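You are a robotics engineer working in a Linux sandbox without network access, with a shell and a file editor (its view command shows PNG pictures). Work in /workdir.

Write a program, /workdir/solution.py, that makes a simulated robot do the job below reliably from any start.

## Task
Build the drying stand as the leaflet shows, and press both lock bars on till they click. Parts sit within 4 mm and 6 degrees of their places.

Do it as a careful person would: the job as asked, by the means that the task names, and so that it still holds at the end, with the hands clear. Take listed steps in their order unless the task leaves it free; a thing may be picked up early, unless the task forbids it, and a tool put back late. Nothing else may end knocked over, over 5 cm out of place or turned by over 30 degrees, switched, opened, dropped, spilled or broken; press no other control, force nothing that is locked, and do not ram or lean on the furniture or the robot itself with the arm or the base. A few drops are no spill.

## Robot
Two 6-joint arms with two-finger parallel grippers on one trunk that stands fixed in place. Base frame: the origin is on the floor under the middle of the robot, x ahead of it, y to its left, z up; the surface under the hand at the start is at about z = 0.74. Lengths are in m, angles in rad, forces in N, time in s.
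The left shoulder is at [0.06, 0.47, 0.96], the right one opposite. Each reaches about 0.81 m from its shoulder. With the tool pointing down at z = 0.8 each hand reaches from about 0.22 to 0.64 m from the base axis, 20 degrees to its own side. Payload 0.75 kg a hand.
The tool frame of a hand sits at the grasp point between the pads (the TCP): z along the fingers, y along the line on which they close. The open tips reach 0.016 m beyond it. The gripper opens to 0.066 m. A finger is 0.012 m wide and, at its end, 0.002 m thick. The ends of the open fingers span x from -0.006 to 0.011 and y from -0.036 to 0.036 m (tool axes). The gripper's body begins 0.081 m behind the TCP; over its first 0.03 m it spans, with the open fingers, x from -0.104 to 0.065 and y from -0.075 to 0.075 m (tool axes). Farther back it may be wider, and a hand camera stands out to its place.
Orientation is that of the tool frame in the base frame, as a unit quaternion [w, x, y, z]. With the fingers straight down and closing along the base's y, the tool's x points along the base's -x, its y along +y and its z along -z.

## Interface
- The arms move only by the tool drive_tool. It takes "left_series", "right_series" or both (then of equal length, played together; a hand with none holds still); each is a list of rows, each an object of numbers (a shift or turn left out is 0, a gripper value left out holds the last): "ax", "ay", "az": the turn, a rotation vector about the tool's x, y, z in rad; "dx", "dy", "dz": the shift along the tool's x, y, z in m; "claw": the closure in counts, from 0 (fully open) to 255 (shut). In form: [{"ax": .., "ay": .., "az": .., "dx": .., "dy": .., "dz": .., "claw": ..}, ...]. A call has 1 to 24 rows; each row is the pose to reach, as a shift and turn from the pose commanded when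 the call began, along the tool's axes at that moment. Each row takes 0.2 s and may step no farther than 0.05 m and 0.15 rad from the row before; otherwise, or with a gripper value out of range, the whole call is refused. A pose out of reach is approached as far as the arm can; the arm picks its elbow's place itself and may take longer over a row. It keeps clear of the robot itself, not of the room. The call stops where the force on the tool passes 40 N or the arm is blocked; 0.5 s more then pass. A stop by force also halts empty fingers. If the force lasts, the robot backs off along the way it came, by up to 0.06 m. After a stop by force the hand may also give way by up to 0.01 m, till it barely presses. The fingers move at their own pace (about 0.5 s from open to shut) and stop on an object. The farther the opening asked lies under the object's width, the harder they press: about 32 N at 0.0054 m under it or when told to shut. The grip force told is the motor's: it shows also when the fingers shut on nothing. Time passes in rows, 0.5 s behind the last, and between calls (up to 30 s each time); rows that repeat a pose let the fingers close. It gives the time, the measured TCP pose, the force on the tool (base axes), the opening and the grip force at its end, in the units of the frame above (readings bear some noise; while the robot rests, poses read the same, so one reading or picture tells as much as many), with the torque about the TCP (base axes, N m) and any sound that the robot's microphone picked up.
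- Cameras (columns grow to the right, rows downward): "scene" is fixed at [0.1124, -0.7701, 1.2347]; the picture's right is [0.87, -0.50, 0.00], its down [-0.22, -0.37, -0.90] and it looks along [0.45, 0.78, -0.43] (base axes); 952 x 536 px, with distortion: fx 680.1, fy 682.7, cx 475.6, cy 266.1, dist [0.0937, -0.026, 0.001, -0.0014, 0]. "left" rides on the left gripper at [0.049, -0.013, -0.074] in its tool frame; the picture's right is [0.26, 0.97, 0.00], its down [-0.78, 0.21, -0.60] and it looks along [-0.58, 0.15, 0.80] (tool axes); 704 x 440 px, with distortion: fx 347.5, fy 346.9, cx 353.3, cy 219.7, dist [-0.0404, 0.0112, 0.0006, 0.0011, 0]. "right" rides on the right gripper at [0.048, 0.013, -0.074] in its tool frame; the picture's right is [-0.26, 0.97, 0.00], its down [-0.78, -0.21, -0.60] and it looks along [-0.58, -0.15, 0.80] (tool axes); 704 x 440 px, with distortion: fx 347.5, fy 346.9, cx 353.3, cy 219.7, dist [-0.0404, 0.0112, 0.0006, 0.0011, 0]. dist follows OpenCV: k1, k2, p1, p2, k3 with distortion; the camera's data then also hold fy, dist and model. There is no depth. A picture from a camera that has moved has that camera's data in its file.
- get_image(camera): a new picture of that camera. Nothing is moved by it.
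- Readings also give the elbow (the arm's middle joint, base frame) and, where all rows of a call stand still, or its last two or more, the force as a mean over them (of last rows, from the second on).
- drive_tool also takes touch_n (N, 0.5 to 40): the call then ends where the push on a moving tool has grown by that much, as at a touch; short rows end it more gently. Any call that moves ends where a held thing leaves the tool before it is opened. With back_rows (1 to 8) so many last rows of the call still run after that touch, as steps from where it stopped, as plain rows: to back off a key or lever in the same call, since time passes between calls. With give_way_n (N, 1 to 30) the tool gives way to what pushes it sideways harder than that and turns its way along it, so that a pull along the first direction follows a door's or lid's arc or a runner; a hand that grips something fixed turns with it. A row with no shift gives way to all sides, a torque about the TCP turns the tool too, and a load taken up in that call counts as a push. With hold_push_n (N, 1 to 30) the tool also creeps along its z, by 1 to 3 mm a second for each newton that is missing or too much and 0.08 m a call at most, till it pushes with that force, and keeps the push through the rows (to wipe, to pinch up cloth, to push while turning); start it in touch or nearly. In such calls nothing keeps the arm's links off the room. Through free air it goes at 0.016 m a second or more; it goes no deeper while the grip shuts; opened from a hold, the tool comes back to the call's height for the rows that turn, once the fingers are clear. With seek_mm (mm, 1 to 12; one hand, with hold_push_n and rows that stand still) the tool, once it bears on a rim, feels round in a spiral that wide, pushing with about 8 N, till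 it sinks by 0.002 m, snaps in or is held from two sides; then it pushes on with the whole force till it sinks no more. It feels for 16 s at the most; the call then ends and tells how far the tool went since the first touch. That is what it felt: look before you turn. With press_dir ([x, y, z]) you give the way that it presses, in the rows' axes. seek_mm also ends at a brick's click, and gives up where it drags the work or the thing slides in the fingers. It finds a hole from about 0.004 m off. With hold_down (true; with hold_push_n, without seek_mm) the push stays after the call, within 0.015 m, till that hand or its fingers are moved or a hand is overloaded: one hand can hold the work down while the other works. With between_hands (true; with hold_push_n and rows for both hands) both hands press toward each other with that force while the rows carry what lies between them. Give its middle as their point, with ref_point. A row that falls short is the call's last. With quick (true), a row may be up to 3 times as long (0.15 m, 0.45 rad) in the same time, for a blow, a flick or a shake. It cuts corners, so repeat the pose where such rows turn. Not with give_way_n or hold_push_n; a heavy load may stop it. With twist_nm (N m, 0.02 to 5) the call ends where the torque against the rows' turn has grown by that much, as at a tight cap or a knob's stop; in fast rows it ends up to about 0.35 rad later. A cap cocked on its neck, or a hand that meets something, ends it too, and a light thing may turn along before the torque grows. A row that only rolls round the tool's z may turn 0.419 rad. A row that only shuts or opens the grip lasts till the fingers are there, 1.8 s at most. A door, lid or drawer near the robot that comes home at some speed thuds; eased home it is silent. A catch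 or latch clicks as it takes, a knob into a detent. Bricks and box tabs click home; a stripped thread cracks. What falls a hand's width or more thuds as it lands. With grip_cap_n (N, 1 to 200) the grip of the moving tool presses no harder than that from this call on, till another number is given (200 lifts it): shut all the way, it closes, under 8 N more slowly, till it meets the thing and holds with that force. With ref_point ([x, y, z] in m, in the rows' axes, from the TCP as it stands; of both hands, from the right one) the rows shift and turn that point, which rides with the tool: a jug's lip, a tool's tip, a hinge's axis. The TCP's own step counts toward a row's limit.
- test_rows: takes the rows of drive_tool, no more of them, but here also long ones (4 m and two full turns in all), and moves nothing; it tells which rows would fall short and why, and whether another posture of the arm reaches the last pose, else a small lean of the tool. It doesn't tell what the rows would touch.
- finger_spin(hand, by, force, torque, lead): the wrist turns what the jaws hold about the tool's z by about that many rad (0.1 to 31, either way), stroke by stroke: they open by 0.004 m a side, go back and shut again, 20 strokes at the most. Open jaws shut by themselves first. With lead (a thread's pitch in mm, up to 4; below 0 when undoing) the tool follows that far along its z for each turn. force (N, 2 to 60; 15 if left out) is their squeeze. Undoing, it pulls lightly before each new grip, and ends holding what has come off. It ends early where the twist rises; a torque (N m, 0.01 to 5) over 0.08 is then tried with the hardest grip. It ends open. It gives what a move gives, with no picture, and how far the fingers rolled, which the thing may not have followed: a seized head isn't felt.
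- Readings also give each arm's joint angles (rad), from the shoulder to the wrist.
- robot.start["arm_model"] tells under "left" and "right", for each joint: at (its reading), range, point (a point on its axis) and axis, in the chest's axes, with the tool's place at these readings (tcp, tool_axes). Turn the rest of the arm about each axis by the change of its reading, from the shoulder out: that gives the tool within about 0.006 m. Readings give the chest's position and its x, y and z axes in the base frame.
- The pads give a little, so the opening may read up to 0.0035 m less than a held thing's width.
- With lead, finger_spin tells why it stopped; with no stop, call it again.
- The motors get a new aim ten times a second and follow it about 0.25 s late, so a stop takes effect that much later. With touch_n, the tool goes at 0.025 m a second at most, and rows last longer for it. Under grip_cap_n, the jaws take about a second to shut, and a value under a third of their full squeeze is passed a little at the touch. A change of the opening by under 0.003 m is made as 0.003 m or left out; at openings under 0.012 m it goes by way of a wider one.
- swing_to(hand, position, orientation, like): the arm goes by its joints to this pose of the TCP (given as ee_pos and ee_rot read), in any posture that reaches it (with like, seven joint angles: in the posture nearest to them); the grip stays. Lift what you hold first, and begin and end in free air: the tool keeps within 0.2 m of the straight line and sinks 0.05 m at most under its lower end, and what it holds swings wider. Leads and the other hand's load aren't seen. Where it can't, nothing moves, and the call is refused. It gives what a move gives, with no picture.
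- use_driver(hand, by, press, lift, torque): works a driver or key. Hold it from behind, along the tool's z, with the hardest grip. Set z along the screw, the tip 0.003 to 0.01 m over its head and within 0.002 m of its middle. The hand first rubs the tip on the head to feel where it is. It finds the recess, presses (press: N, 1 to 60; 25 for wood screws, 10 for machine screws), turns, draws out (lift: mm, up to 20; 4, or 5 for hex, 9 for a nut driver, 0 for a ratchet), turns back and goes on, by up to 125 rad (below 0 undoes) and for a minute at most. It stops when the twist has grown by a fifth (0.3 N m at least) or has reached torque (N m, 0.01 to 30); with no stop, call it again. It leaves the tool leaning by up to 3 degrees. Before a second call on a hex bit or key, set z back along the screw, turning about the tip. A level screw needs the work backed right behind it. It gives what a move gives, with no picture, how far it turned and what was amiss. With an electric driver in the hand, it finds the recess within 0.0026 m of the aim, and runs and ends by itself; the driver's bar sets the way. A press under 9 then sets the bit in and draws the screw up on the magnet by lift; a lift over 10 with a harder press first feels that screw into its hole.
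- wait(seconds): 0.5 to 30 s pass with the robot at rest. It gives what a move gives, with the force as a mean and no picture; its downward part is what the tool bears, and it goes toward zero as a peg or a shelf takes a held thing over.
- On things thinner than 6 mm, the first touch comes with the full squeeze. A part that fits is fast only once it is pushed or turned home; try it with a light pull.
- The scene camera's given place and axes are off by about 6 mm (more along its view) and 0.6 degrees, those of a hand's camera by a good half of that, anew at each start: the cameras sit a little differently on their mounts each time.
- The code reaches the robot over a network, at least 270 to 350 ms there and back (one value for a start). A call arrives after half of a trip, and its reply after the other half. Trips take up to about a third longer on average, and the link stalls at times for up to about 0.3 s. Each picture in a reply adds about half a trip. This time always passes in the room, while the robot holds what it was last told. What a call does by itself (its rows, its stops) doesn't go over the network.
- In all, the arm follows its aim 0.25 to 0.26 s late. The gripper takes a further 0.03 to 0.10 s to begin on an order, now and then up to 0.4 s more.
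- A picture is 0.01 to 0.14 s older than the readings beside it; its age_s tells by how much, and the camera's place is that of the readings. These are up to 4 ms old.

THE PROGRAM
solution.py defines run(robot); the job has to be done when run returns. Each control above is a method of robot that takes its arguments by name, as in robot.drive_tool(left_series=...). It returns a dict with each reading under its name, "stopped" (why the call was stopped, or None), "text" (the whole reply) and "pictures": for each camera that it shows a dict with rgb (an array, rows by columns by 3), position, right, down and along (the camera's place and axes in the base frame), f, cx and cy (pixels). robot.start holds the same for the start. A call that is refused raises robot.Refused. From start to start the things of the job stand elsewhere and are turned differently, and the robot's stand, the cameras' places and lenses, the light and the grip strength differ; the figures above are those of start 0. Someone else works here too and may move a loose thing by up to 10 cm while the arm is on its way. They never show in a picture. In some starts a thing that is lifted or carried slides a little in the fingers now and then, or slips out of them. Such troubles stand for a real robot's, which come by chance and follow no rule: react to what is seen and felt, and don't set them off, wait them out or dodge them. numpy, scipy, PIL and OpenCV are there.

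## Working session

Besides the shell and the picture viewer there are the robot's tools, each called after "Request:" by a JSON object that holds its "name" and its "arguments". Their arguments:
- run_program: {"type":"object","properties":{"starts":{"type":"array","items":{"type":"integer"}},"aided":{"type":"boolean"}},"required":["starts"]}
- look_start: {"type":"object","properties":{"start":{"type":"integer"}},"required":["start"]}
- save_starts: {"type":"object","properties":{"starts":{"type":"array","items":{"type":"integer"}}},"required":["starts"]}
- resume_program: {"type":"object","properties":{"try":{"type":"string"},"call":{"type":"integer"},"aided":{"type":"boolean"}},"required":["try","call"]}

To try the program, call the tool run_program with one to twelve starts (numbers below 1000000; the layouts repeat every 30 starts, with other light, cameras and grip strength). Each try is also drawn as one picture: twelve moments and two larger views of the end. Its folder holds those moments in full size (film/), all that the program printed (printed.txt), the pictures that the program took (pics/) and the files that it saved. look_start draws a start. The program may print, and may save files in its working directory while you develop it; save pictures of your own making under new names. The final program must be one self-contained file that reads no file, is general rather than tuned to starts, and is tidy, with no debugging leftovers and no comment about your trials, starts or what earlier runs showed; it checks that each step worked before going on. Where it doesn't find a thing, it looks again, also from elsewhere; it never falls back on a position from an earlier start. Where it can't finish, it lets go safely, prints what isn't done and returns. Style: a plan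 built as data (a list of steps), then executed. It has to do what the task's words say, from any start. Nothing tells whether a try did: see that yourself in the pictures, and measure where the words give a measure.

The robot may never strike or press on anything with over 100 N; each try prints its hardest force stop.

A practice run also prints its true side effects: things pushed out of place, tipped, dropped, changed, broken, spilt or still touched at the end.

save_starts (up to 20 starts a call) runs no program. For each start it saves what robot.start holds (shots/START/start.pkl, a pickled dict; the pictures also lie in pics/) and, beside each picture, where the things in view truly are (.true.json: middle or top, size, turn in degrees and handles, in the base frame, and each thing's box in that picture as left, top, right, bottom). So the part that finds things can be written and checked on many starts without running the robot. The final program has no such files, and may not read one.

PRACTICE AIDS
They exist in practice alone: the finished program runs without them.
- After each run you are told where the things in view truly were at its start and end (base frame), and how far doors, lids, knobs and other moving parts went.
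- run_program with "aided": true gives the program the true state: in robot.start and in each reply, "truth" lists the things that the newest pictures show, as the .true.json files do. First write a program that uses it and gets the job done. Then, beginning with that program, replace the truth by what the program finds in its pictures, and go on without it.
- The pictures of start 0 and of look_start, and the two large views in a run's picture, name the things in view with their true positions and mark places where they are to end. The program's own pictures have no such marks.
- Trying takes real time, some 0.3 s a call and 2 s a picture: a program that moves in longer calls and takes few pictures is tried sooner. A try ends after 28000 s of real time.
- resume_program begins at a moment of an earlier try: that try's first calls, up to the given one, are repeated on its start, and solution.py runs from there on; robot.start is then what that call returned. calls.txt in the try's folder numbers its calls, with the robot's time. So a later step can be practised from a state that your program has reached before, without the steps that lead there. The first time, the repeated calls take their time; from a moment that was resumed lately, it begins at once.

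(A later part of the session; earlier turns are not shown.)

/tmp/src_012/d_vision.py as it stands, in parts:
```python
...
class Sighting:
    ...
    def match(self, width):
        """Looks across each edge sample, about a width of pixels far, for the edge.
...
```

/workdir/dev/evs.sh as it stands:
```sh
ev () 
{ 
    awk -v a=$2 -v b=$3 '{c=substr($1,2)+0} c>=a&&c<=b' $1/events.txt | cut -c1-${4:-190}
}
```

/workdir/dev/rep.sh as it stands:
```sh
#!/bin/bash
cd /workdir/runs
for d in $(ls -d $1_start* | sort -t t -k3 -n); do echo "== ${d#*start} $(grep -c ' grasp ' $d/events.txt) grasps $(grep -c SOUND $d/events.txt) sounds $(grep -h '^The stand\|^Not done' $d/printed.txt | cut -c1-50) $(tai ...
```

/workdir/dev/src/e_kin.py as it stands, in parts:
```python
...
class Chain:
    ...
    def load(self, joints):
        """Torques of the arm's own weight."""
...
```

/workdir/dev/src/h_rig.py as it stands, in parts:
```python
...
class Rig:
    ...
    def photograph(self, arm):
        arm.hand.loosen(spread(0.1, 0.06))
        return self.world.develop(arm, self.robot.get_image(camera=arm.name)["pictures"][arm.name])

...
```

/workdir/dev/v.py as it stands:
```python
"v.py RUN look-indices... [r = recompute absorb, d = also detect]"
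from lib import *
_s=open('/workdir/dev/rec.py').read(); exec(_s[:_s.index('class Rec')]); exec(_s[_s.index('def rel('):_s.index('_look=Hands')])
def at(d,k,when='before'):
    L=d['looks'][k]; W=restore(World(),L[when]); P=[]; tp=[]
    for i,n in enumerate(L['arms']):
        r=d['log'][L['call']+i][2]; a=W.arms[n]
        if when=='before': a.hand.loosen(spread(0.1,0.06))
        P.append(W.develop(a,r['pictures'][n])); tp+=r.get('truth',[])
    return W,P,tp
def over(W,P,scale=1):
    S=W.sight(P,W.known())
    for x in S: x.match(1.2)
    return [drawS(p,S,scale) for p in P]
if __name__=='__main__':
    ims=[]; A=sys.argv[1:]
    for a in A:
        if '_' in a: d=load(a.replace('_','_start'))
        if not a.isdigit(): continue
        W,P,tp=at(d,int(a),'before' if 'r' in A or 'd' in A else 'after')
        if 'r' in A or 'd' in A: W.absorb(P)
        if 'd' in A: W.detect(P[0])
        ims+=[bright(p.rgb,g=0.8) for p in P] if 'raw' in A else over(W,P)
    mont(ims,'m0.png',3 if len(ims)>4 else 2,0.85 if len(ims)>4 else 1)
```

Request:
{"name": "run_program", "arguments": {"starts": [60,65,66,70,72,73,76,77,78,85,86,89], "aided": true}}

```text
start 60: the program ran to its end; ended at 845 s after 373 calls; force stops 0; side effects: none; picture: runs/013_start60/film.png
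truly, at the start (base frame, m): bamboo stand base middle [0.583, -0.09, 0.758], turned -90.0 degrees; drip tray middle [0.418, -0.09, 0.76], turned -88.0 degrees; stand upright middle [0.426, -0.298, 0.752], turned 2.0 degrees; stand upright middle [0.622, -0.298, 0.752], turned 2.0 degrees; bamboo rail middle [0.503, 0.169, 0.756], turned 0.0 degrees; bamboo rail middle [0.503, 0.135, 0.756], turned 0.0 degrees; bamboo rail middle [0.503, 0.101, 0.756], turned 0.0 degrees; bamboo rail middle [0.503, 0.067, 0.756], turned 0.0 degrees; lock bar middle [0.418, 0.026, 0.753], turned -90.0 degrees; lock bar middle [0.418, -0.206, 0.753], turned -90.0 degrees; stand parts board middle [0.523, -0.09, 0.748], turned -90.0 degrees; yellow t-shirt middle [0.571, 0.35, 0.772], its own corners (two of the hem, then the upper outer ends) [[0.492, 0.345, 0.741], [0.564, 0.354, 0.741], [0.62, 0.251, 0.741], [0.516, 0.426, 0.741]], the middle of its top edge [0.655, 0.327, 0.745], 20% lying open
truly, at the end (base frame, m): bamboo stand base middle [0.54, -0.086, 0.758], turned -110.0 degrees; drip tray middle [0.539, -0.087, 0.779], turned -110.0 degrees; stand upright middle [0.574, 0.008, 0.834], turned 70.0 degrees; stand upright middle [0.506, -0.181, 0.834], turned 70.0 degrees; bamboo rail middle [0.494, -0.071, 0.9], turned -110.0 degrees; bamboo rail middle [0.525, -0.081, 0.9], turned -110.0 degrees; bamboo rail middle [0.555, -0.091, 0.9], turned -110.0 degrees; bamboo rail middle [0.584, -0.104, 0.9], turned 70.0 degrees; lock bar middle [0.574, 0.008, 0.916], turned -110.0 degrees; lock bar middle [0.506, -0.181, 0.916], turned -110.0 degrees; yellow t-shirt middle [0.571, 0.35, 0.772], its own corners (two of the hem, then the upper outer ends) [[0.492, 0.345,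 0.741], [0.564, 0.354, 0.741], [0.62, 0.251, 0.741], [0.516, 0.426, 0.741]], the middle of its top edge [0.655, 0.327, 0.745], 20% lying open

start 65: the program ran to its end; ended at 1065 s after 468 calls; force stops 0; side effects: none; picture: runs/013_start65/film.png
truly, at the start (base frame, m): bamboo stand base middle [0.591, -0.075, 0.758], turned -10.0 degrees; drip tray middle [0.368, -0.09, 0.76], turned -88.0 degrees; stand upright middle [0.375, -0.298, 0.752], turned 2.0 degrees; stand upright middle [0.571, -0.298, 0.752], turned 2.0 degrees; bamboo rail middle [0.453, 0.169, 0.756], turned 0.0 degrees; bamboo rail middle [0.453, 0.135, 0.756], turned 0.0 degrees; bamboo rail middle [0.453, 0.101, 0.756], turned 0.0 degrees; bamboo rail middle [0.453, 0.067, 0.756], turned 0.0 degrees; lock bar middle [0.368, 0.026, 0.753], turned -90.0 degrees; lock bar middle [0.368, -0.206, 0.753], turned -90.0 degrees; stand parts board middle [0.473, -0.09, 0.748], turned -90.0 degrees; yellow t-shirt middle [0.521, 0.349, 0.772], its own corners (two of the hem, then the upper outer ends) [[0.442, 0.345, 0.741], [0.514, 0.353, 0.741], [0.57, 0.251, 0.741], [0.466, 0.426, 0.741]], the middle of its top edge [0.605, 0.327, 0.745], 20% lying open
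truly, at the end (base frame, m): bamboo stand base middle [0.456, -0.082, 0.758], turned -6.0 degrees; drip tray middle [0.455, -0.081, 0.779], turned 174.0 degrees; stand upright middle [0.356, -0.072, 0.834], turned -6.0 degrees; stand upright middle [0.555, -0.093, 0.834], turned -6.0 degrees; bamboo rail middle [0.457, -0.098, 0.9], turned -6.0 degrees; bamboo rail middle [0.458, -0.066, 0.9], turned -6.0 degrees; bamboo rail middle [0.461, -0.034, 0.9], turned -6.0 degrees; bamboo rail middle [0.453, -0.13, 0.9], turned -6.0 degrees; lock bar middle [0.356, -0.072, 0.916], turned -6.0 degrees; lock bar middle [0.555, -0.093, 0.916], turned -6.0 degrees; yellow t-shirt middle [0.521, 0.349, 0.772], its own corners (two of the hem, then the upper outer ends) [[0.442, 0.345, 0.741], [0.514, 0.353, 0.741], [0.57, 0.251, 0.741], [0.466, 0.426, 0.741]], the middle of its top edge [0.605, 0.327, 0.745], 20% lying open; stand parts board middle [0.473, -0.09, 0.748], turned -90.0 degrees
truly, parts that move: blue mailer right inner wall turns from 90 (shut) to 0 (open) degrees: 0 at the start, 0 to 0 on the way, 0 at the end

start 66: the program ran to its end; ended at 1040 s after 444 calls; force stops 0; side effects: none; picture: runs/013_start66/film.png
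truly, at the start (base frame, m): bamboo stand base middle [0.545, -0.039, 0.758], turned 177.0 degrees; drip tray middle [0.318, -0.04, 0.76], turned -88.0 degrees; stand upright middle [0.325, -0.248, 0.752], turned 4.0 degrees; stand upright middle [0.521, -0.248, 0.752], turned 4.0 degrees; bamboo rail middle [0.468, 0.261, 0.748], turned -178.0 degrees; bamboo rail middle [0.403, 0.185, 0.756], turned 0.0 degrees; bamboo rail middle [0.403, 0.151, 0.756], turned 0.0 degrees; bamboo rail middle [0.403, 0.117, 0.756], turned 0.0 degrees; lock bar middle [0.538, -0.149, 0.753], turned -96.0 degrees; lock bar middle [0.318, -0.156, 0.753], turned -90.0 degrees; stand parts board middle [0.423, -0.04, 0.748], turned -90.0 degrees; yellow t-shirt middle [0.471, 0.399, 0.772], its own corners (two of the hem, then the upper outer ends) [[0.392, 0.395, 0.741], [0.464, 0.403, 0.741], [0.52, 0.301, 0.741], [0.416, 0.476, 0.741]], the middle of its top edge [0.555, 0.377, 0.745], 20% lying open
truly, at the end (base frame, m): bamboo stand base middle [0.446, 0.001, 0.758], turned 173.0 degrees; drip tray middle [0.445, 0.001, 0.779], turned 173.0 degrees; stand upright middle [0.545, -0.011, 0.834], turned -7.0 degrees; stand upright middle [0.347, 0.014, 0.834], turned -7.0 degrees; bamboo rail middle [0.439, -0.046, 0.9], turned -7.0 degrees; bamboo rail middle [0.443, -0.014, 0.9], turned 173.0 degrees; bamboo rail middle [0.449, 0.017, 0.9], turned 173.0 degrees; bamboo rail middle [0.452, 0.049, 0.9], turned 173.0 degrees; lock bar middle [0.347, 0.014, 0.916], turned -7.0 degrees; lock bar middle [0.545, -0.011, 0.916], turned 173.0 degrees; yellow t-shirt middle [0.471, 0.399, 0.772], its own corners (two of the hem, then the upper outer ends) [[0.392, 0.395, 0.741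], [0.464, 0.403, 0.741], [0.52, 0.301, 0.741], [0.416, 0.476, 0.741]], the middle of its top edge [0.555, 0.377, 0.745], 20% lying open

start 70: the program ran to its end; ended at 1134 s after 464 calls; force stops 0; side effects: none; picture: runs/013_start70/film.png
truly, at the start (base frame, m): bamboo stand base middle [0.583, -0.09, 0.758], turned -90.0 degrees; drip tray middle [0.418, -0.09, 0.76], turned -88.0 degrees; stand upright middle [0.425, -0.298, 0.752], turned 2.0 degrees; stand upright middle [0.621, -0.298, 0.752], turned 2.0 degrees; bamboo rail middle [0.477, 0.194, 0.751], turned -176.0 degrees; bamboo rail middle [0.503, 0.135, 0.756], turned 0.0 degrees; bamboo rail middle [0.503, 0.101, 0.756], turned 0.0 degrees; bamboo rail middle [0.503, 0.067, 0.756], turned 0.0 degrees; lock bar middle [0.418, 0.026, 0.753], turned -90.0 degrees; lock bar middle [0.418, -0.206, 0.753], turned -90.0 degrees; stand parts board middle [0.523, -0.09, 0.748], turned -90.0 degrees
truly, at the end (base frame, m): bamboo stand base middle [0.484, -0.112, 0.758], turned -28.0 degrees; drip tray middle [0.485, -0.111, 0.779], turned -28.0 degrees; stand upright middle [0.573, -0.158, 0.834], turned -28.0 degrees; stand upright middle [0.395, -0.065, 0.834], turned -28.0 degrees; bamboo rail middle [0.507, -0.07, 0.9], turned 152.0 degrees; bamboo rail middle [0.492, -0.098, 0.9], turned -28.0 degrees; bamboo rail middle [0.476, -0.126, 0.9], turned -28.0 degrees; bamboo rail middle [0.46, -0.153, 0.9], turned -28.0 degrees; lock bar middle [0.418, 0.026, 0.753], turned -90.0 degrees; lock bar middle [0.395, -0.065, 0.916], turned -28.0 degrees; yellow t-shirt middle [0.571, 0.349, 0.772], its own corners (two of the hem, then the upper outer ends)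 [[0.492, 0.345, 0.741], [0.564, 0.353, 0.741], [0.62, 0.251, 0.741], [0.516, 0.426, 0.741]], the middle of its top edge [0.655, 0.327, 0.745], 20% lying open
truly, parts that move: blue mailer right inner wall turns from 90 (shut) to 0 (open) degrees: 0 at the start, 0 to 0 on the way, 0 at the end

start 72: the program ran to its end; ended at 854 s after 380 calls; force stops 0; side effects: none; picture: runs/013_start72/film.png
truly, at the start (base frame, m): bamboo stand base middle [0.583, -0.09, 0.758], turned -90.0 degrees; drip tray middle [0.418, -0.09, 0.76], turned -88.0 degrees; stand upright middle [0.425, -0.298, 0.752], turned 2.0 degrees; stand upright middle [0.621, -0.298, 0.752], turned 2.0 degrees; bamboo rail middle [0.532, 0.218, 0.748], turned 5.0 degrees; bamboo rail middle [0.503, 0.135, 0.756], turned 0.0 degrees; bamboo rail middle [0.503, 0.101, 0.756], turned 0.0 degrees; bamboo rail middle [0.503, 0.067, 0.756], turned 0.0 degrees; lock bar middle [0.418, 0.026, 0.753], turned -90.0 degrees; lock bar middle [0.418, -0.206, 0.753], turned -90.0 degrees; stand parts board middle [0.523, -0.09, 0.748], turned -90.0 degrees; yellow t-shirt middle [0.571, 0.349, 0.772], its own corners (two of the hem, then the upper outer ends) [[0.492, 0.345, 0.741], [0.564, 0.353, 0.741], [0.62, 0.251, 0.741], [0.516, 0.426, 0.741]], the middle of its top edge [0.655, 0.327, 0.745], 20% lying open
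truly, at the end (base frame, m): bamboo stand base middle [0.541, -0.084, 0.758], turned -110.0 degrees; drip tray middle [0.541, -0.085, 0.779], turned -110.0 degrees; stand upright middle [0.574, 0.01, 0.834], turned 70.0 degrees; stand upright middle [0.507, -0.179, 0.834], turned 70.0 degrees; bamboo rail middle [0.496, -0.068, 0.9], turned -110.0 degrees; bamboo rail middle [0.526, -0.079, 0.9], turned -110.0 degrees; bamboo rail middle [0.556, -0.089, 0.9], turned -110.0 degrees; bamboo rail middle [0.586, -0.101, 0.9], turned 70.0 degrees; lock bar middle [0.574, 0.01, 0.916], turned -110.0 degrees; lock bar middle [0.507, -0.179, 0.916], turned -110.0 degrees; yellow t-shirt middle [0.571, 0.349, 0.772], its own corners (two of the hem, then the upper outer ends) [[0.492, 0.345, 0.741], [0.564, 0.353, 0.741], [0.62, 0.251, 0.741], [0.516, 0.426, 0.741]], the middle of its top edge [0.655, 0.327, 0.745], 20% lying open

start 73: the program ran to its end; ended at 518 s after 176 calls; force stops 0; side effects: none; picture: runs/013_start73/film.png
truly, at the start (base frame, m): bamboo stand base middle [0.598, 0.069, 0.758], turned -8.0 degrees; drip tray middle [0.368, 0.06, 0.76], turned -88.0 degrees; stand upright middle [0.375, -0.148, 0.752], turned 2.0 degrees; stand upright middle [0.571, -0.148, 0.752], turned 2.0 degrees; bamboo rail middle [0.453, 0.319, 0.756], turned 0.0 degrees; bamboo rail middle [0.453, 0.285, 0.756], turned 0.0 degrees; bamboo rail middle [0.453, 0.251, 0.756], turned 0.0 degrees; bamboo rail middle [0.453, 0.217, 0.756], turned 0.0 degrees; lock bar middle [0.368, 0.176, 0.753], turned -90.0 degrees; lock bar middle [0.368, -0.056, 0.753], turned -90.0 degrees; yellow t-shirt middle [0.521, 0.499, 0.772], its own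 corners (two of the hem, then the upper outer ends) [[0.442, 0.495, 0.741], [0.514, 0.503, 0.741], [0.57, 0.401, 0.741], [0.466, 0.576, 0.741]], the middle of its top edge [0.605, 0.477, 0.745], 20% lying open; stand parts board middle [0.473, 0.06, 0.748], turned -90.0 degrees
truly, at the end (base frame, m): bamboo stand base middle [0.465, 0.072, 0.758], turned 10.0 degrees; drip tray middle [0.465, 0.072, 0.779], turned 10.0 degrees; stand upright middle [0.367, 0.054, 0.834], turned 10.0 degrees; stand upright middle [0.572, -0.148, 0.752], turned 0.0 degrees; bamboo rail middle [0.453, 0.318, 0.755], turned 0.0 degrees; bamboo rail middle [0.453, 0.284, 0.755], turned 0.0 degrees; bamboo rail middle [0.453, 0.25, 0.755], turned 0.0 degrees; bamboo rail middle [0.453, 0.216, 0.755], turned 0.0 degrees; lock bar middle [0.368, 0.176, 0.753], turned -90.0 degrees; lock bar middle [0.368, -0.056, 0.753], turned -90.0 degrees; yellow t-shirt middle [0.521, 0.499, 0.772], its own corners (two of the hem, then the upper outer ends) [[0.442, 0.495, 0.741], [0.514, 0.503, 0.741], [0.57, 0.401, 0.741], [0.466, 0.576, 0.741]], the middle of its top edge [0.605, 0.477, 0.745], 20% lying open
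truly, parts that move: blue mailer right outer wall turns from 90 (shut) to 0 (open) degrees: 0 at the start, 0 to 0 on the way, 0 at the end

start 76: the program ran to its end; ended at 985 s after 438 calls; force stops 0; side effects: none; picture: runs/013_start76/film.png
truly, at the start (base frame, m): bamboo stand base middle [0.533, -0.09, 0.758], turned -90.0 degrees; drip tray middle [0.368, -0.09, 0.76], turned -88.0 degrees; stand upright middle [0.375, -0.298, 0.752], turned 2.0 degrees; stand upright middle [0.571, -0.298, 0.752], turned 2.0 degrees; bamboo rail middle [0.453, 0.169, 0.756], turned 0.0 degrees; bamboo rail middle [0.462, 0.215, 0.748], turned -178.0 degrees; bamboo rail middle [0.453, 0.101, 0.756], turned 0.0 degrees; bamboo rail middle [0.453, 0.067, 0.756], turned 0.0 degrees; lock bar middle [0.368, 0.026, 0.753], turned -90.0 degrees; lock bar middle [0.368, -0.206, 0.753], turned -90.0 degrees; stand parts board middle [0.473, -0.09, 0.748], turned -90.0 degrees
truly, at the end (base frame, m): bamboo stand base middle [0.452, -0.123, 0.758], turned -27.0 degrees; drip tray middle [0.452, -0.124, 0.779], turned -27.0 degrees; stand upright middle [0.541, -0.169, 0.834], turned -28.0 degrees; stand upright middle [0.363, -0.077, 0.834], turned -27.0 degrees; bamboo rail middle [0.459, -0.108, 0.9], turned -27.0 degrees; bamboo rail middle [0.475, -0.081, 0.9], turned 153.0 degrees; bamboo rail middle [0.445, -0.137, 0.9], turned -27.0 degrees; bamboo rail middle [0.43, -0.165, 0.9], turned -27.0 degrees; lock bar middle [0.363, -0.077, 0.916], turned -27.0 degrees; lock bar middle [0.541, -0.169, 0.916], turned -28.0 degrees; yellow t-shirt middle [0.521, 0.349, 0.772], its own corners (two of the hem, then the upper outer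 ends) [[0.442, 0.345, 0.741], [0.514, 0.353, 0.741], [0.57, 0.251, 0.741], [0.466, 0.426, 0.741]], the middle of its top edge [0.605, 0.327, 0.745], 20% lying open; stand parts board middle [0.473, -0.09, 0.748], turned -90.0 degrees
truly, parts that move: blue mailer right wall top turns from 90 (shut) to 0 (open) degrees: 0 at the start, 0 to 0 on the way, 0 at the end; blue mailer right inner wall turns from 90 (shut) to 0 (open) degrees: 0 at the start, 0 to 0 on the way, 0 at the end

start 77: the program ran to its end; ended at 665 s after 323 calls; force stops 0; side effects: none; picture: runs/013_start77/film.png
truly, at the start (base frame, m): bamboo stand base middle [0.483, -0.04, 0.758], turned -90.0 degrees; drip tray middle [0.318, -0.04, 0.76], turned -88.0 degrees; stand upright middle [0.325, -0.248, 0.752], turned 2.0 degrees; stand upright middle [0.521, -0.248, 0.752], turned 2.0 degrees; bamboo rail middle [0.403, 0.219, 0.756], turned 0.0 degrees; bamboo rail middle [0.415, 0.249, 0.748], turned 0.0 degrees; bamboo rail middle [0.403, 0.151, 0.756], turned 0.0 degrees; bamboo rail middle [0.403, 0.117, 0.756], turned 0.0 degrees; lock bar middle [0.318, 0.076, 0.753], turned -90.0 degrees; lock bar middle [0.318, -0.156, 0.753], turned -90.0 degrees; yellow t-shirt middle [0.471, 0.399, 0.772], its own corners (two of the hem, then the upper outer ends) [[0.392, 0.395, 0.741], [0.464, 0.403, 0.741], [0.52, 0.301, 0.741], [0.416, 0.476, 0.741]], the middle of its top edge [0.555, 0.377, 0.745], 20% lying open; stand parts board middle [0.423, -0.04, 0.748], turned -90.0 degrees; drying stand leaflet middle [0.766, 0.048, 0.873], turned -85.0 degrees
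truly, at the end (base frame, m): bamboo stand base middle [0.483, -0.04, 0.758], turned -90.0 degrees; drip tray middle [0.483, -0.039, 0.779], turned -90.0 degrees; stand upright middle [0.483, -0.14, 0.834], turned 90.0 degrees; stand upright middle [0.483, 0.06, 0.834], turned -90.0 degrees; bamboo rail middle [0.531, -0.039, 0.9], turned 90.0 degrees; bamboo rail middle [0.435, -0.04, 0.9], turned 90.0 degrees; bamboo rail middle [0.467, -0.039, 0.9], turned -90.0 degrees; bamboo rail middle [0.499, -0.04, 0.9], turned -90.0 degrees; lock bar middle [0.483, 0.06, 0.916], turned -90.0 degrees; lock bar middle [0.483, -0.14, 0.916], turned -90.0 degrees; yellow t-shirt middle [0.471, 0.399, 0.772], its own corners (two of the hem, then the upper outer ends) [[0.392, 0.395, 0.741], [0.464, 0.403, 0.741], [0.52, 0.301, 0.741], [0.416, 0.476, 0.741]], the middle of its top edge [0.555, 0.377, 0.745], 20% lying open

start 78: the program ran to its end; ended at 855 s after 436 calls; force stops 0; side effects: none; picture: runs/013_start78/film.png
truly, at the start (base frame, m): bamboo stand base middle [0.515, -0.089, 0.758], turned 81.0 degrees; drip tray middle [0.318, -0.09, 0.76], turned -88.0 degrees; stand upright middle [0.326, -0.298, 0.752], turned 2.0 degrees; stand upright middle [0.522, -0.298, 0.752], turned 2.0 degrees; bamboo rail middle [0.403, 0.169, 0.756], turned 0.0 degrees; bamboo rail middle [0.403, 0.135, 0.756], turned 0.0 degrees; bamboo rail middle [0.403, 0.101, 0.756], turned 0.0 degrees; bamboo rail middle [0.403, 0.067, 0.756], turned 0.0 degrees; lock bar middle [0.318, 0.026, 0.753], turned -90.0 degrees; lock bar middle [0.318, -0.206, 0.753], turned -90.0 degrees; stand parts board middle [0.423, -0.09, 0.748], turned -90.0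 degrees; yellow t-shirt middle [0.471, 0.35, 0.772], its own corners (two of the hem, then the upper outer ends) [[0.392, 0.345, 0.741], [0.464, 0.354, 0.741], [0.52, 0.251, 0.741], [0.416, 0.426, 0.741]], the middle of its top edge [0.555, 0.327, 0.745], 20% lying open
truly, at the end (base frame, m): bamboo stand base middle [0.515, -0.089, 0.758], turned 80.0 degrees; drip tray middle [0.514, -0.088, 0.779], turned 80.0 degrees; stand upright middle [0.532, 0.01, 0.834], turned 80.0 degrees; stand upright middle [0.498, -0.188, 0.835], turned 80.0 degrees; bamboo rail middle [0.468, -0.079, 0.9], turned -100.0 degrees; bamboo rail middle [0.5, -0.085, 0.9], turned -100.0 degrees; bamboo rail middle [0.531, -0.093, 0.9], turned 80.0 degrees; bamboo rail middle [0.563, -0.096, 0.9], turned 80.0 degrees; lock bar middle [0.498, -0.188, 0.916], turned -100.0 degrees; lock bar middle [0.532, 0.01, 0.916], turned -100.0 degrees; yellow t-shirt middle [0.471, 0.35, 0.772], its own corners (two of the hem, then the upper outer ends) [[0.392, 0.345, 0.741], [0.464, 0.354, 0.741], [0.52, 0.251, 0.741], [0.416, 0.426, 0.741]], the middle of its top edge [0.555, 0.327, 0.745], 20% lying open; stand parts board middle [0.423, -0.09, 0.748], turned -90.0 degrees

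start 85: the program ran to its end; ended at 1200 s after 481 calls; force stops 0; side effects: none; picture: runs/013_start85/film.png
truly, at the start (base frame, m): bamboo stand base middle [0.538, 0.02, 0.758], turned 153.0 degrees; drip tray middle [0.318, 0.01, 0.76], turned -88.0 degrees; stand upright middle [0.326, -0.198, 0.752], turned 2.0 degrees; stand upright middle [0.522, -0.198, 0.752], turned 2.0 degrees; bamboo rail middle [0.403, 0.269, 0.756], turned 0.0 degrees; bamboo rail middle [0.403, 0.235, 0.756], turned 0.0 degrees; bamboo rail middle [0.403, 0.201, 0.756], turned 0.0 degrees; bamboo rail middle [0.403, 0.167, 0.756], turned 0.0 degrees; lock bar middle [0.318, 0.126, 0.753], turned -90.0 degrees; lock bar middle [0.318, -0.106, 0.753], turned -90.0 degrees; stand parts board middle [0.423, 0.01, 0.748], turned -90.0 degrees; yellow t-shirt middle [0.471, 0.45, 0.772], its own corners (two of the hem, then the upper outer ends) [[0.392, 0.445, 0.741], [0.464, 0.454, 0.741], [0.52, 0.351, 0.741], [0.416, 0.526, 0.741]], the middle of its top edge [0.555, 0.427, 0.745], 20% lying open
truly, at the end (base frame, m): bamboo stand base middle [0.443, 0.032, 0.758], turned -164.0 degrees; drip tray middle [0.443, 0.032, 0.779], turned 16.0 degrees; stand upright middle [0.539, 0.059, 0.834], turned 16.0 degrees; stand upright middle [0.347, 0.004, 0.834], turned 16.0 degrees; bamboo rail middle [0.428, 0.078, 0.9], turned -164.0 degrees; bamboo rail middle [0.446, 0.016, 0.9], turned -164.0 degrees; bamboo rail middle [0.438, 0.047, 0.9], turned -164.0 degrees; bamboo rail middle [0.455, -0.015, 0.9], turned -164.0 degrees; lock bar middle [0.539, 0.059, 0.916], turned -164.0 degrees; lock bar middle [0.347, 0.005, 0.916], turned 16.0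 degrees; yellow t-shirt middle [0.471, 0.45, 0.772], its own corners (two of the hem, then the upper outer ends) [[0.392, 0.445, 0.741], [0.464, 0.454, 0.741], [0.52, 0.351, 0.741], [0.416, 0.526, 0.741]], the middle of its top edge [0.555, 0.427, 0.745], 20% lying open

start 86: the program ran to its end; ended at 912 s after 400 calls; force stops 0; side effects: none; picture: runs/013_start86/film.png
truly, at the start (base frame, m): bamboo stand base middle [0.529, -0.085, 0.758], turned 170.0 degrees; drip tray middle [0.318, -0.09, 0.76], turned -88.0 degrees; stand upright middle [0.325, -0.298, 0.752], turned 2.0 degrees; stand upright middle [0.521, -0.298, 0.752], turned 2.0 degrees; bamboo rail middle [0.403, 0.169, 0.756], turned 0.0 degrees; bamboo rail middle [0.403, 0.135, 0.756], turned 0.0 degrees; bamboo rail middle [0.403, 0.101, 0.756], turned 0.0 degrees; bamboo rail middle [0.403, 0.067, 0.756], turned 0.0 degrees; lock bar middle [0.318, 0.026, 0.753], turned -90.0 degrees; lock bar middle [0.318, -0.206, 0.753], turned -90.0 degrees; stand parts board middle [0.423, -0.09, 0.748], turned -90.0 degrees; yellow t-shirt middle [0.471, 0.349, 0.772], its own corners (two of the hem, then the upper outer ends) [[0.392, 0.345, 0.741], [0.464, 0.353, 0.741], [0.52, 0.251, 0.741], [0.416, 0.426, 0.741]], the middle of its top edge [0.555, 0.327, 0.745], 20% lying open
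truly, at the end (base frame, m): bamboo stand base middle [0.452, -0.093, 0.758], turned 174.0 degrees; drip tray middle [0.452, -0.093, 0.779], turned 174.0 degrees; stand upright middle [0.353, -0.083, 0.834], turned -6.0 degrees; stand upright middle [0.551, -0.104, 0.834], turned -6.0 degrees; bamboo rail middle [0.451, -0.109, 0.9], turned -6.0 degrees; bamboo rail middle [0.458, -0.045, 0.9], turned -6.0 degrees; bamboo rail middle [0.455, -0.077, 0.9], turned -6.0 degrees; bamboo rail middle [0.448, -0.141, 0.9], turned -6.0 degrees; lock bar middle [0.552, -0.104, 0.916], turned -6.0 degrees; lock bar middle [0.353, -0.083, 0.916], turned -6.0 degrees; yellow t-shirt middle [0.471, 0.349, 0.772], its own corners (two of the hem, then the upper outer ends) [[0.392, 0.345, 0.741], [0.464, 0.353, 0.741], [0.52, 0.251, 0.741], [0.416, 0.426, 0.741]], the middle of its top edge [0.555, 0.327, 0.745], 20% lying open; stand parts board middle [0.423, -0.09, 0.748], turned -90.0 degrees

start 89: the program ran to its end; ended at 832 s after 398 calls; force stops 0; side effects: none; picture: runs/013_start89/film.png
truly, at the start (base frame, m): bamboo stand base middle [0.536, -0.07, 0.758], turned -173.0 degrees; drip tray middle [0.318, -0.09, 0.76], turned -88.0 degrees; stand upright middle [0.325, -0.298, 0.752], turned 1.0 degrees; stand upright middle [0.521, -0.298, 0.752], turned 1.0 degrees; bamboo rail middle [0.403, 0.169, 0.756], turned 0.0 degrees; bamboo rail middle [0.403, 0.135, 0.756], turned 0.0 degrees; bamboo rail middle [0.403, 0.101, 0.756], turned 0.0 degrees; bamboo rail middle [0.403, 0.067, 0.756], turned 0.0 degrees; lock bar middle [0.318, 0.026, 0.753], turned -90.0 degrees; lock bar middle [0.318, -0.206, 0.753], turned -90.0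 degrees; stand parts board middle [0.423, -0.09, 0.748], turned -90.0 degrees; yellow t-shirt middle [0.471, 0.349, 0.772], its own corners (two of the hem, then the upper outer ends) [[0.392, 0.345, 0.741], [0.464, 0.353, 0.741], [0.52, 0.251, 0.741], [0.416, 0.426, 0.741]], the middle of its top edge [0.555, 0.327, 0.745], 20% lying open
truly, at the end (base frame, m): bamboo stand base middle [0.425, -0.101, 0.758], turned 159.0 degrees; drip tray middle [0.426, -0.101, 0.779], turned -21.0 degrees; stand upright middle [0.518, -0.138, 0.834], turned -21.0 degrees; stand upright middle [0.332, -0.065, 0.834], turned -21.0 degrees; bamboo rail middle [0.444, -0.057, 0.9], turned -21.0 degrees; bamboo rail middle [0.431, -0.086, 0.9], turned -21.0 degrees; bamboo rail middle [0.419, -0.116, 0.9], turned -21.0 degrees; bamboo rail middle [0.408, -0.146, 0.9], turned -21.0 degrees; lock bar middle [0.519, -0.138, 0.916], turned -21.0 degrees; lock bar middle [0.331, -0.065, 0.916], turned -21.0 degrees; yellow t-shirt middle [0.471, 0.349, 0.772], its own corners (two of the hem, then the upper outer ends) [[0.392, 0.345, 0.741], [0.464, 0.353, 0.741], [0.52, 0.251, 0.741], [0.416, 0.426, 0.741]], the middle of its top edge [0.555, 0.327, 0.745], 20% lying open; stand parts board middle [0.423, -0.09, 0.748], turned -90.0 degrees
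```

```bash
cd /workdir/dev; ./rep.sh 013 6; python drift.py 013 6 | cut -c1-300
```

```text
== 60 12 grasps 2 sounds The stand is built, and both lock bars have clicke c373 L75 t845
== 65 16 grasps 2 sounds The stand is built, and both lock bars have clicke c468 L97 t1064
c129 L30 t371 STOP stopped in row 5 (right hand): the held thing left the tool; the commanded pose is now the measured one
== 66 15 grasps 2 sounds The stand is built, and both lock bars have clicke c444 L100 t1040
c349 L81 t842 STOP stopped in row 7 (right hand): the held thing left the tool; the commanded pose is now the measured one
== 70 24 grasps 1 sounds Not done: set lock bar 2 on its pegs; press both l c464 L96 t1134
c414 L87 t977 TROUBLE the fingers did not get down beside the bar
c420 L88 t995 TROUBLE the fingers did not get down beside the bar
c425 L89 t1012 TROUBLE the fingers did not get down beside the bar
c430 L90 t1028 TROUBLE the fingers did not get down beside the bar
c435 L91 t1044 TROUBLE the fingers did not get down beside the bar
c439 L92 t1053 TROUBLE the fingers did not get down beside the bar
== 72 13 grasps 2 sounds The stand is built, and both lock bars have clicke c380 L77 t854
== 73 8 grasps 0 sounds Not done: stand upright 2 in its slot; lay rail 1  c176 L38 t518
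== 76 15 grasps 2 sounds The stand is built, and both lock bars have clicke c438 L91 t985
== 77 11 grasps 2 sounds The stand is built, and both lock bars have clicke c323 L71 t665
c56 L17 t124 TROUBLE the upright is not where it was
== 78 11 grasps 2 sounds The stand is built, and both lock bars have clicke c436 L90 t855
c146 L34 t254 TROUBLE the upright does not go in
== 85 19 grasps 2 sounds The stand is built, and both lock bars have clicke c481 L98 t1200
c216 L45 t667 STOP stopped in row 5 (right hand): the held thing left the tool; the commanded pose is now the measured one
== 86 13 grasps 2 sounds The stand is built, and both lock bars have clicke c400 L90 t912
c128 L30 t344 TROUBLE the upright is not where it was
== 89 15 grasps 2 sounds The stand is built, and both lock bars have clicke c398 L87 t832
c137 L33 t353 TROUBLE the upright can't be put down as it is held
c154 L37 t382 TROUBLE the upright can't be put down as it is held
c171 L41 t410 TROUBLE the upright can't be put down as it is held
013_start60 
013_start65 
013_start66 L20 rai9[ 140 -217   15]; L28 rai7[  0 -16   3]; L30 rai7[ 0 -3  7]; L55 rai9 ok
013_start70 L6 rai6[ 3 17 -8]; L6 rai8[ 2 17 -6]; L7 rai6[  3 -16  -8]; L7 rai8[  3 -16  -6]; L8 rai8[ 5 -3 -5]; L22 rai8 ok; L25 rai6 ok
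013_start72 
013_start73 
013_start76 L48 upr2[4 5 0]
013_start77 
013_start78 L55 bas0[ 0 24  0]; L55 tra1*[ 1 24  0]; L55 upr2*[ 3 23 -4]; L55 upr3*[ 4 24 -4]; L55 bar4[ 0 24  1]; L55 bar5[ 0 24  1]; L55 rai6[ 1 24  0]; L55 rai7[  1 -10   1]; L55 rai8*[ 1 25  2]; L55 rai9[  1 -10   1]; L57 bas0 ok; L57 tra1 ok; L57 bar4 ok; L57 bar5 ok; L57 rai6 ok; L57 rai7 ok; 
013_start85 L49 upr2[ 6 -3  0]; L60 upr2*[-1  3 -6]
013_start86 
013_start89 
```

```bash
cd /workdir/runs; . ../dev/evs.sh; ev 013_start70 405 425 150; grep -v 'glide\|  look\|watch\|back_off\|open_f' 013_start73/events.txt | cut -c1-150; uniq -c 013_start73/printed.txt | cut -c1-150; cd ../dev; python v.py 013_70 85 86 88 013_78 22 26
```

```text
c405 L85 t957     glide err [ 0.6  0.8 -0.2] F [-1. -2. -2.] gap 25.7 
c407 L85 t957   look r+l 0.5s  
c407 L86 t957 grasp right bar#4 cost 1.4 lean 38 roll -0
c412 L86 t973   look r 0.2s  
c413 L87 t975     glide err [-26.2  -0.1  33.1] F [ -3. -13.   2.] gap 25.7 
c414 L87 t977     glide err [-32.   -1.7  35.4] F [ -4. -12.   3.] gap 25.7 
c414 L87 t977 TROUBLE the fingers did not get down beside the bar
c414 L87 t977 back_off right
c415 L87 t980     glide err [-30.3  -0.5  26.9] F [-0. -4. -2.] gap 25.7 
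c415 L87 t980 grasp right bar#4 cost 2.1 lean -38 roll 0
c418 L87 t988   look r 0.5s rai6:0.49/15 
c419 L88 t993     glide err [-31.4  -1.6  29.1] F [-1. -6. -0.] gap 25.7 
c420 L88 t995     glide err [-29.6  -0.5  28.8] F [-1.  0. -0.] gap 25.7 
c420 L88 t995 TROUBLE the fingers did not get down beside the bar
c420 L88 t995 grasp right bar#4 cost 2.2 lean 38 roll -0
c423 L88 t1005   look r 0.2s  
c424 L89 t1009     glide err [-29.8  -1.3  28.6] F [ 1.  2. -1.] gap 25.7 
c425 L89 t1012     glide err [-30.3  -1.   27.7] F [ 1.  5. -2.] gap 25.7 
c425 L89 t1012 TROUBLE the fingers did not get down beside the bar
c425 L89 t1012 grasp right bar#4 cost 3.1 lean -38 roll 0
c7 L2 t10   FOUND board base tray upright upright bar bar rail rail rail
c19 L6 t50   FOUND rail[-15. 261.   7.]
c23 L8 t60 grasp left tray#1 cost 2.1 lean 35 roll -0
c32 L10 t78 insert left [0.    0.    0.019]
c54 L14 t118 tow left base#0 cost 14.4 lean 18 roll 0
c55 L14 t153 grasp left base#0 cost 14.4 lean 18 roll 0
c68 L16 t187 examine 1
c72 L17 t200 tow left base#0 cost 14.6 lean 0 roll -0
c74 L17 t226 grasp left base#0 cost 14.6 lean 0 roll -0
c85 L19 t246 examine 1
c89 L20 t258 tow left base#0 cost 17.0 lean 35 roll 0
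c91 L20 t296 grasp left base#0 cost 17.0 lean 35 roll 0
c102 L22 t320 examine 1
c104 L23 t322 tow left base#0 cost 13.0 lean 35 roll -0
c104 L23 t322 grasp left base#0 cost 13.0 lean 35 roll -0
c115 L25 t365 examine 1
c117 L26 t369 tow left base#0 cost 12.4 lean 35 roll -0
c117 L26 t369 grasp left base#0 cost 12.4 lean 35 roll -0
c128 L28 t404 examine 1
c130 L29 t407 tow left base#0 cost 11.5 lean 35 roll -0
c130 L29 t407 grasp left base#0 cost 11.5 lean 35 roll -0
c141 L31 t440 examine 1
c143 L32 t443 grasp right upright#3 cost 1.1 lean 30 roll -0
c152 L34 t467 insert right [-0.1    0.     0.006]
c176 L38 t518 END tra[-0.3 0.1 -0.8|0.1 0.1 -0.1] upr[-1.1 -0.4 -1.0|0.2 0.2 -0.2]
     10 stand upright 2 in its slot: no hand can bring the upright to its place
      1 Not done: stand upright 2 in its slot; lay rail 1 into its notches; lay rail 2 into its notches; lay rail 3 into its notches; lay rail 4 into 
      1                                                                                                                                               
```

View /workdir/dev/m0.png

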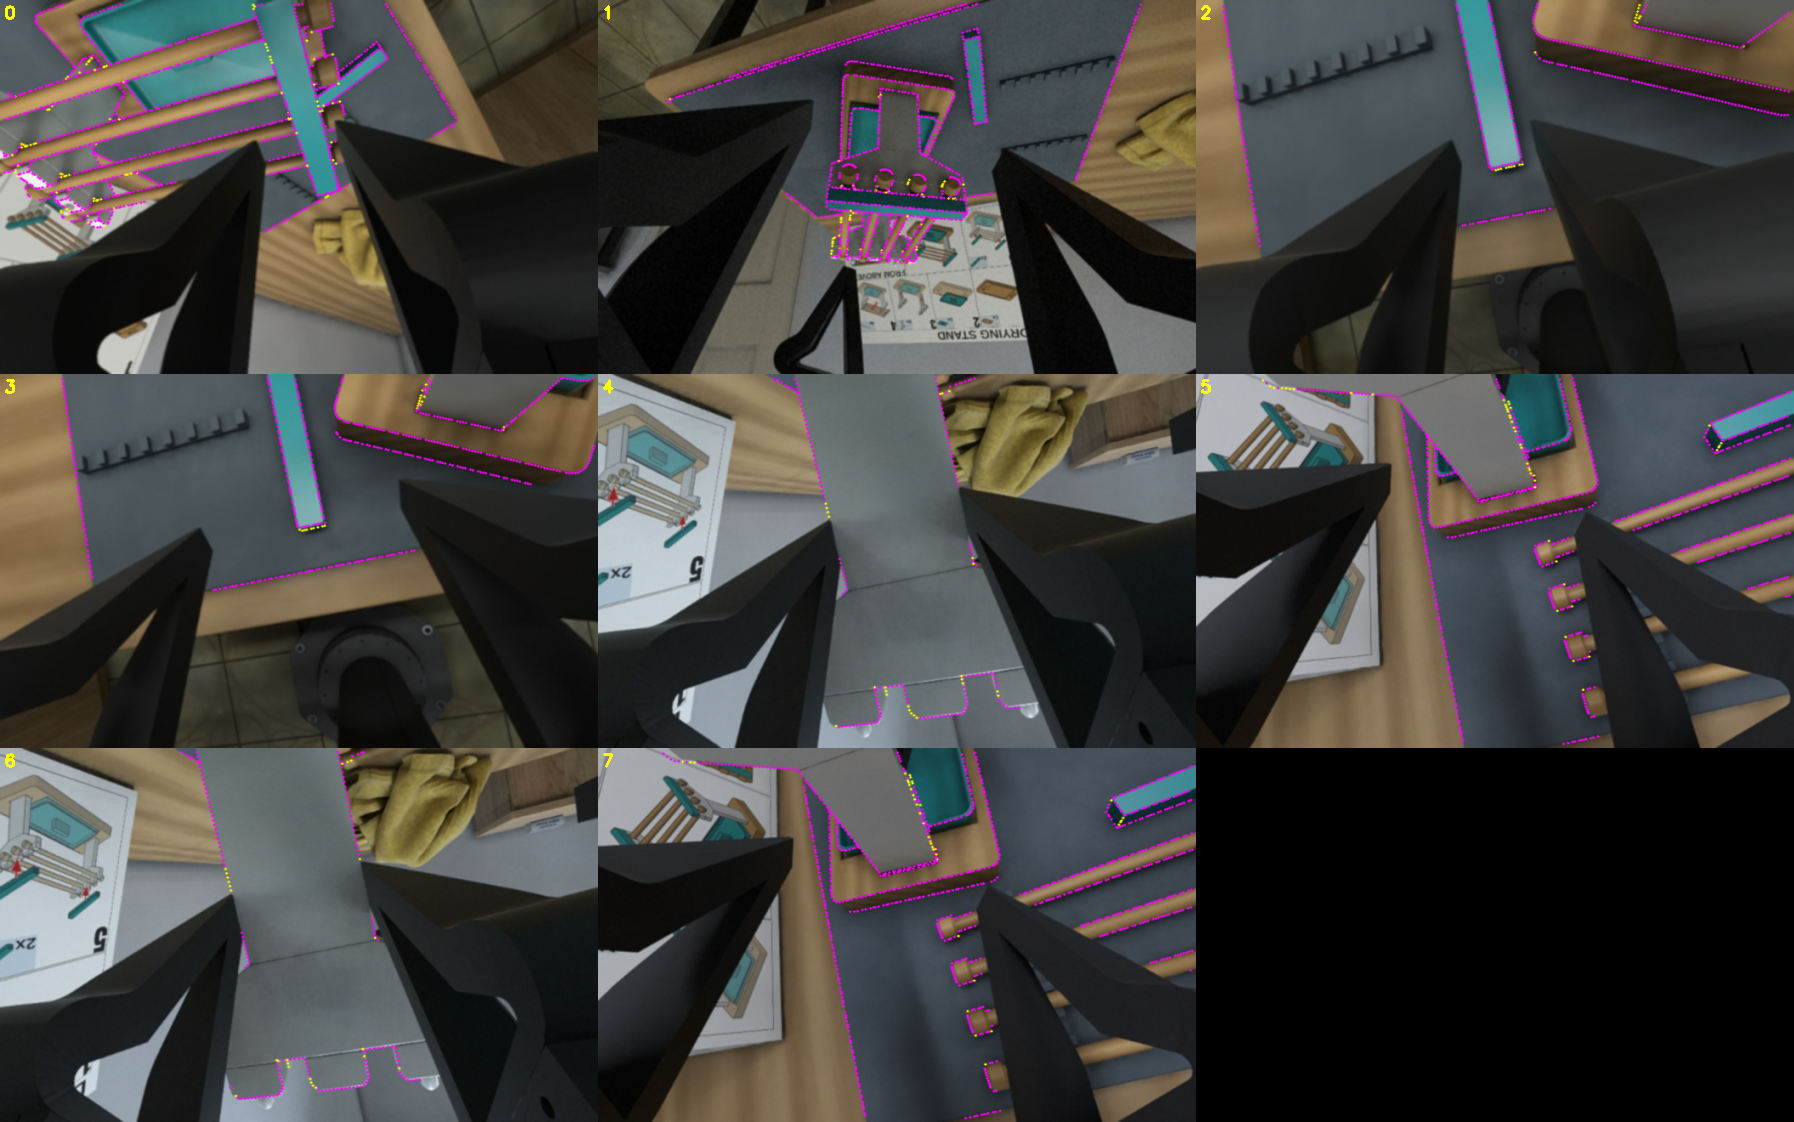

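```bash
cd /workdir/dev; . ./evs.sh; python - <<'E'
from v import *
import re
d=pickle.load(open('/workdir/runs/013_start70/log.pkl','rb'))
for c in (411,413,414,419,424):
    r=d['log'][c][2]; print(c,[l for l in r['text'].split('\n') if not re.match(r'(left_|right_|chest|clock)',l)], r['right_joint angles'],r['left_joint angles'],r['right_ee_pos'],r['left_ee_pos'])
import collections
C=collections.Counter()
for f in glob.glob('/workdir/runs/01[23]*/log.pkl'):
    for n,kw,r in pickle.load(open(f,'rb'))['log'][1:]:
        if isinstance(r,dict) and n!='get_image':
            for l in r['text'].split('\n'):
                if not re.match(r'(left_|right_|chest|clock)',l): C[(re.sub(r'[-\d.]+','#',l)[:170],f.split('/')[3][-2:] if 'short' in l else '')]+=1
for k,v in C.most_common(30): print(v,k)
E
ev ../runs/013_start78 92 125 150
```

```text
411 ["right joints allow a turn about the tool's z of: [4.538, -1.571]"] [1.297, 0.824, 0.0, 1.269, -0.857, 0.953, -1.499] [0.449, -0.248, 0.0, 1.751, 0.003, 1.349, 0.449] [0.3325, 0.0431, 0.8206] [0.3665, 0.3218, 1.0946]
413 ["right hand out of reach, approached as far as the arm can: row 1 (row 1: the arm would meet the robot's body; short by 0.005 m and 0.0 rad)", "right joints allow a turn about the tool's z of: [0.0, -1.571]"] [1.293, 0.833, 0.0, 1.262, -0.862, 0.948, -1.499] [0.449, -0.248, 0.0, 1.751, 0.005, 1.349, 0.449] [0.3345, 0.0442, 0.8177] [0.3665, 0.3218, 1.0947]
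414 ["right hand out of reach, approached as far as the arm can: row 5 (row 5: the arm would meet the robot's body; short by 0.005 m and 0.0 rad)", "right joints allow a turn about the tool's z of: [0.0, -1.571]"] [1.304, 0.824, 0.0, 1.271, -0.857, 0.963, -1.504] [0.449, -0.248, 0.0, 1.751, 0.005, 1.349, 0.449] [0.329, 0.0423, 0.8199] [0.3665, 0.3218, 1.0948]
419 ["right joints allow a turn about the tool's z of: [1.396, -4.538]"] [1.293, 0.833, 0.0, 1.258, -0.848, 0.96, 1.618] [0.449, -0.248, 0.0, 1.749, 0.0, 1.349, 0.449] [0.3337, 0.0425, 0.8176] [0.367, 0.3222, 1.0951]
424 ["right joints allow a turn about the tool's z of: [4.538, -1.396]"] [1.265, 0.864, 0.0, 1.216, -0.855, 0.956, -1.545] [0.449, -0.248, 0.0, 1.749, 0.0, 1.351, 0.449] [0.3512, 0.0434, 0.814] [0.367, 0.3221, 1.0952]
3299 ("right joints allow a turn about the tool's z of: [#, #]", '')
2394 ("left joints allow a turn about the tool's z of: [#, #]", '')
117 ('stops so far: #, the hardest at # N', '')
34 ('heard: snap', '')
15 ('stopped in row # (right hand): the force on the tool passed its limit at # N (the readings are from after the stop); the commanded pose is now the measured one', '')
5 ('stopped in row # (right hand): the held thing left the tool; the commanded pose is now the measured one', '')
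2 ("right hand out of reach, approached as far as the arm can: row # (row #: the arm would meet the robot's body; short by # m and # rad)", '70')
1 ('stopped in row # (left hand): the held thing left the tool; the commanded pose is now the measured one', '')
c92 L23 t191     glide err [-2.   0.7 -1. ] F [-7. -3. -0.] gap 43.3 upr[-0.1 2.1 19.4|0.0 0.3 0.2]
c93 L23 t193     glide err [-0.5 -0.4 -1.1] F [ 0.  2. -1.] gap 43.3 upr[-0.7 0.1 19.4|-0.2 0.1 0.2]
c94 L23 t194     glide err [-0.4  0.9  5.7] F [3. 2. 0.] gap 43.3 upr[1.1 0.1 17.7|-0.3 -0.2 0.1]
c96 L23 t194   look r+l 0.4s upr3:0.67/315 upr[1.3 0.0 17.8|-0.3 -0.1 0.3]
c97 L24 t197     glide err [-0.6 -0.6 -2.3] F [ 4.  3. -3.] gap 43.3 upr[0.0 0.5 20.5|-0.3 0.2 0.3]
c99 L24 t197   look r+l 0.4s upr3:0.68/310 upr[-0.0 0.3 20.7|-0.3 0.4 0.4]
c100 L25 t200     glide err [-1.2  0.4 -0.4] F [ 2.  2. -1.] gap 43.3 upr[-0.2 1.0 20.0|-0.1 0.2 0.3]
c101 L25 t201     glide err [-0.  -0.6  0. ] F [ 4.  1. -3.] gap 43.3 upr[-0.7 -0.5 20.5|-0.3 0.0 0.2]
c102 L25 t203     glide err [ 0.3 -0.2  0. ] F [ 5.  4. -3.] gap 43.3 upr[-0.2 -0.4 20.5|-0.0 -0.0 -0.1]
c103 L25 t204     glide err [-0.5  1.8  5.8] F [4. 3. 1.] gap 43.3 upr[2.4 0.7 17.9|-0.0 -0.4 0.0]
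c105 L25 t204   look r+l 0.4s upr3:0.66/318 upr[1.6 0.9 18.1|0.0 0.1 0.2]
c106 L26 t207     glide err [-0.5 -0.5 -1.9] F [ 7.  6. -4.] gap 43.3 upr[1.0 1.0 21.1|-0.2 0.1 0.3]
c108 L26 t207   look r+l 0.4s upr3:0.69/310 upr[0.9 1.1 21.3|-0.2 0.3 0.4]
c109 L27 t210     glide err [-1.5  0.6 -0.7] F [ 6.  3. -3.] gap 43.3 upr[-0.0 1.5 19.8|-0.0 0.2 0.1]
c110 L27 t212     glide err [-1.1  0.5 -0.9] F [ 8.  5. -2.] gap 43.3 upr[0.2 1.1 19.6|-0.0 0.1 0.2]
c111 L27 t213     glide err [-0.7  0.5 -0.4] F [-0.  1. -1.] gap 43.3 upr[0.4 0.8 20.1|0.1 -0.0 0.0]
c112 L27 t214     glide err [-0.2  0.3  0. ] F [ 6.  4. -3.] gap 43.3 upr[0.2 -0.0 20.5|-0.1 0.0 0.1]
c113 L27 t216     glide err [-0.4  1.7  6. ] F [-2.  0.  0.] gap 43.3 upr[2.1 0.4 18.1|-0.1 -0.4 0.2]
c115 L27 t216   look r+l 0.4s upr3:0.67/317 upr[2.1 0.6 18.1|-0.1 -0.1 0.3]
c116 L28 t219     glide err [-0.3  0.  -0.9] F [ 8.  4. -4.] gap 43.3 upr[2.1 1.0 22.2|-0.0 -0.2 0.2]
c118 L28 t219   look r+l 0.4s upr3:0.67/314 upr[1.7 0.9 22.3|-0.1 0.1 0.3]
c119 L29 t222     glide err [-2.1  0.9 -1. ] F [-0.  1. -3.] gap 43.3 upr[0.6 2.0 19.5|-0.1 -0.1 0.2]
c120 L29 t223     glide err [-1.8  1.2 -0.9] F [ 5.  3. -3.] gap 43.3 upr[0.6 2.0 19.6|0.0 0.2 0.1]
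c121 L29 t225     glide err [-1.6  0.8 -0.2] F [ 1.  0. -0.] gap 43.3 upr[0.1 1.8 20.3|0.1 0.2 0.2]
c122 L29 t226     glide err [-1.6  0.7 -0.5] F [-1. -0. -1.] gap 43.3 upr[-0.2 0.9 20.0|-0.5 0.3 0.5]
c123 L29 t228     glide err [-0.4  2.1  5.8] F [7. 3. 1.] gap 43.3 upr[2.9 0.5 17.9|-0.1 -0.6 0.2]
c125 L29 t228   look r+l 0.4s upr3:0.66/317 upr[1.9 0.7 18.1|-0.1 0.2 0.3]
```

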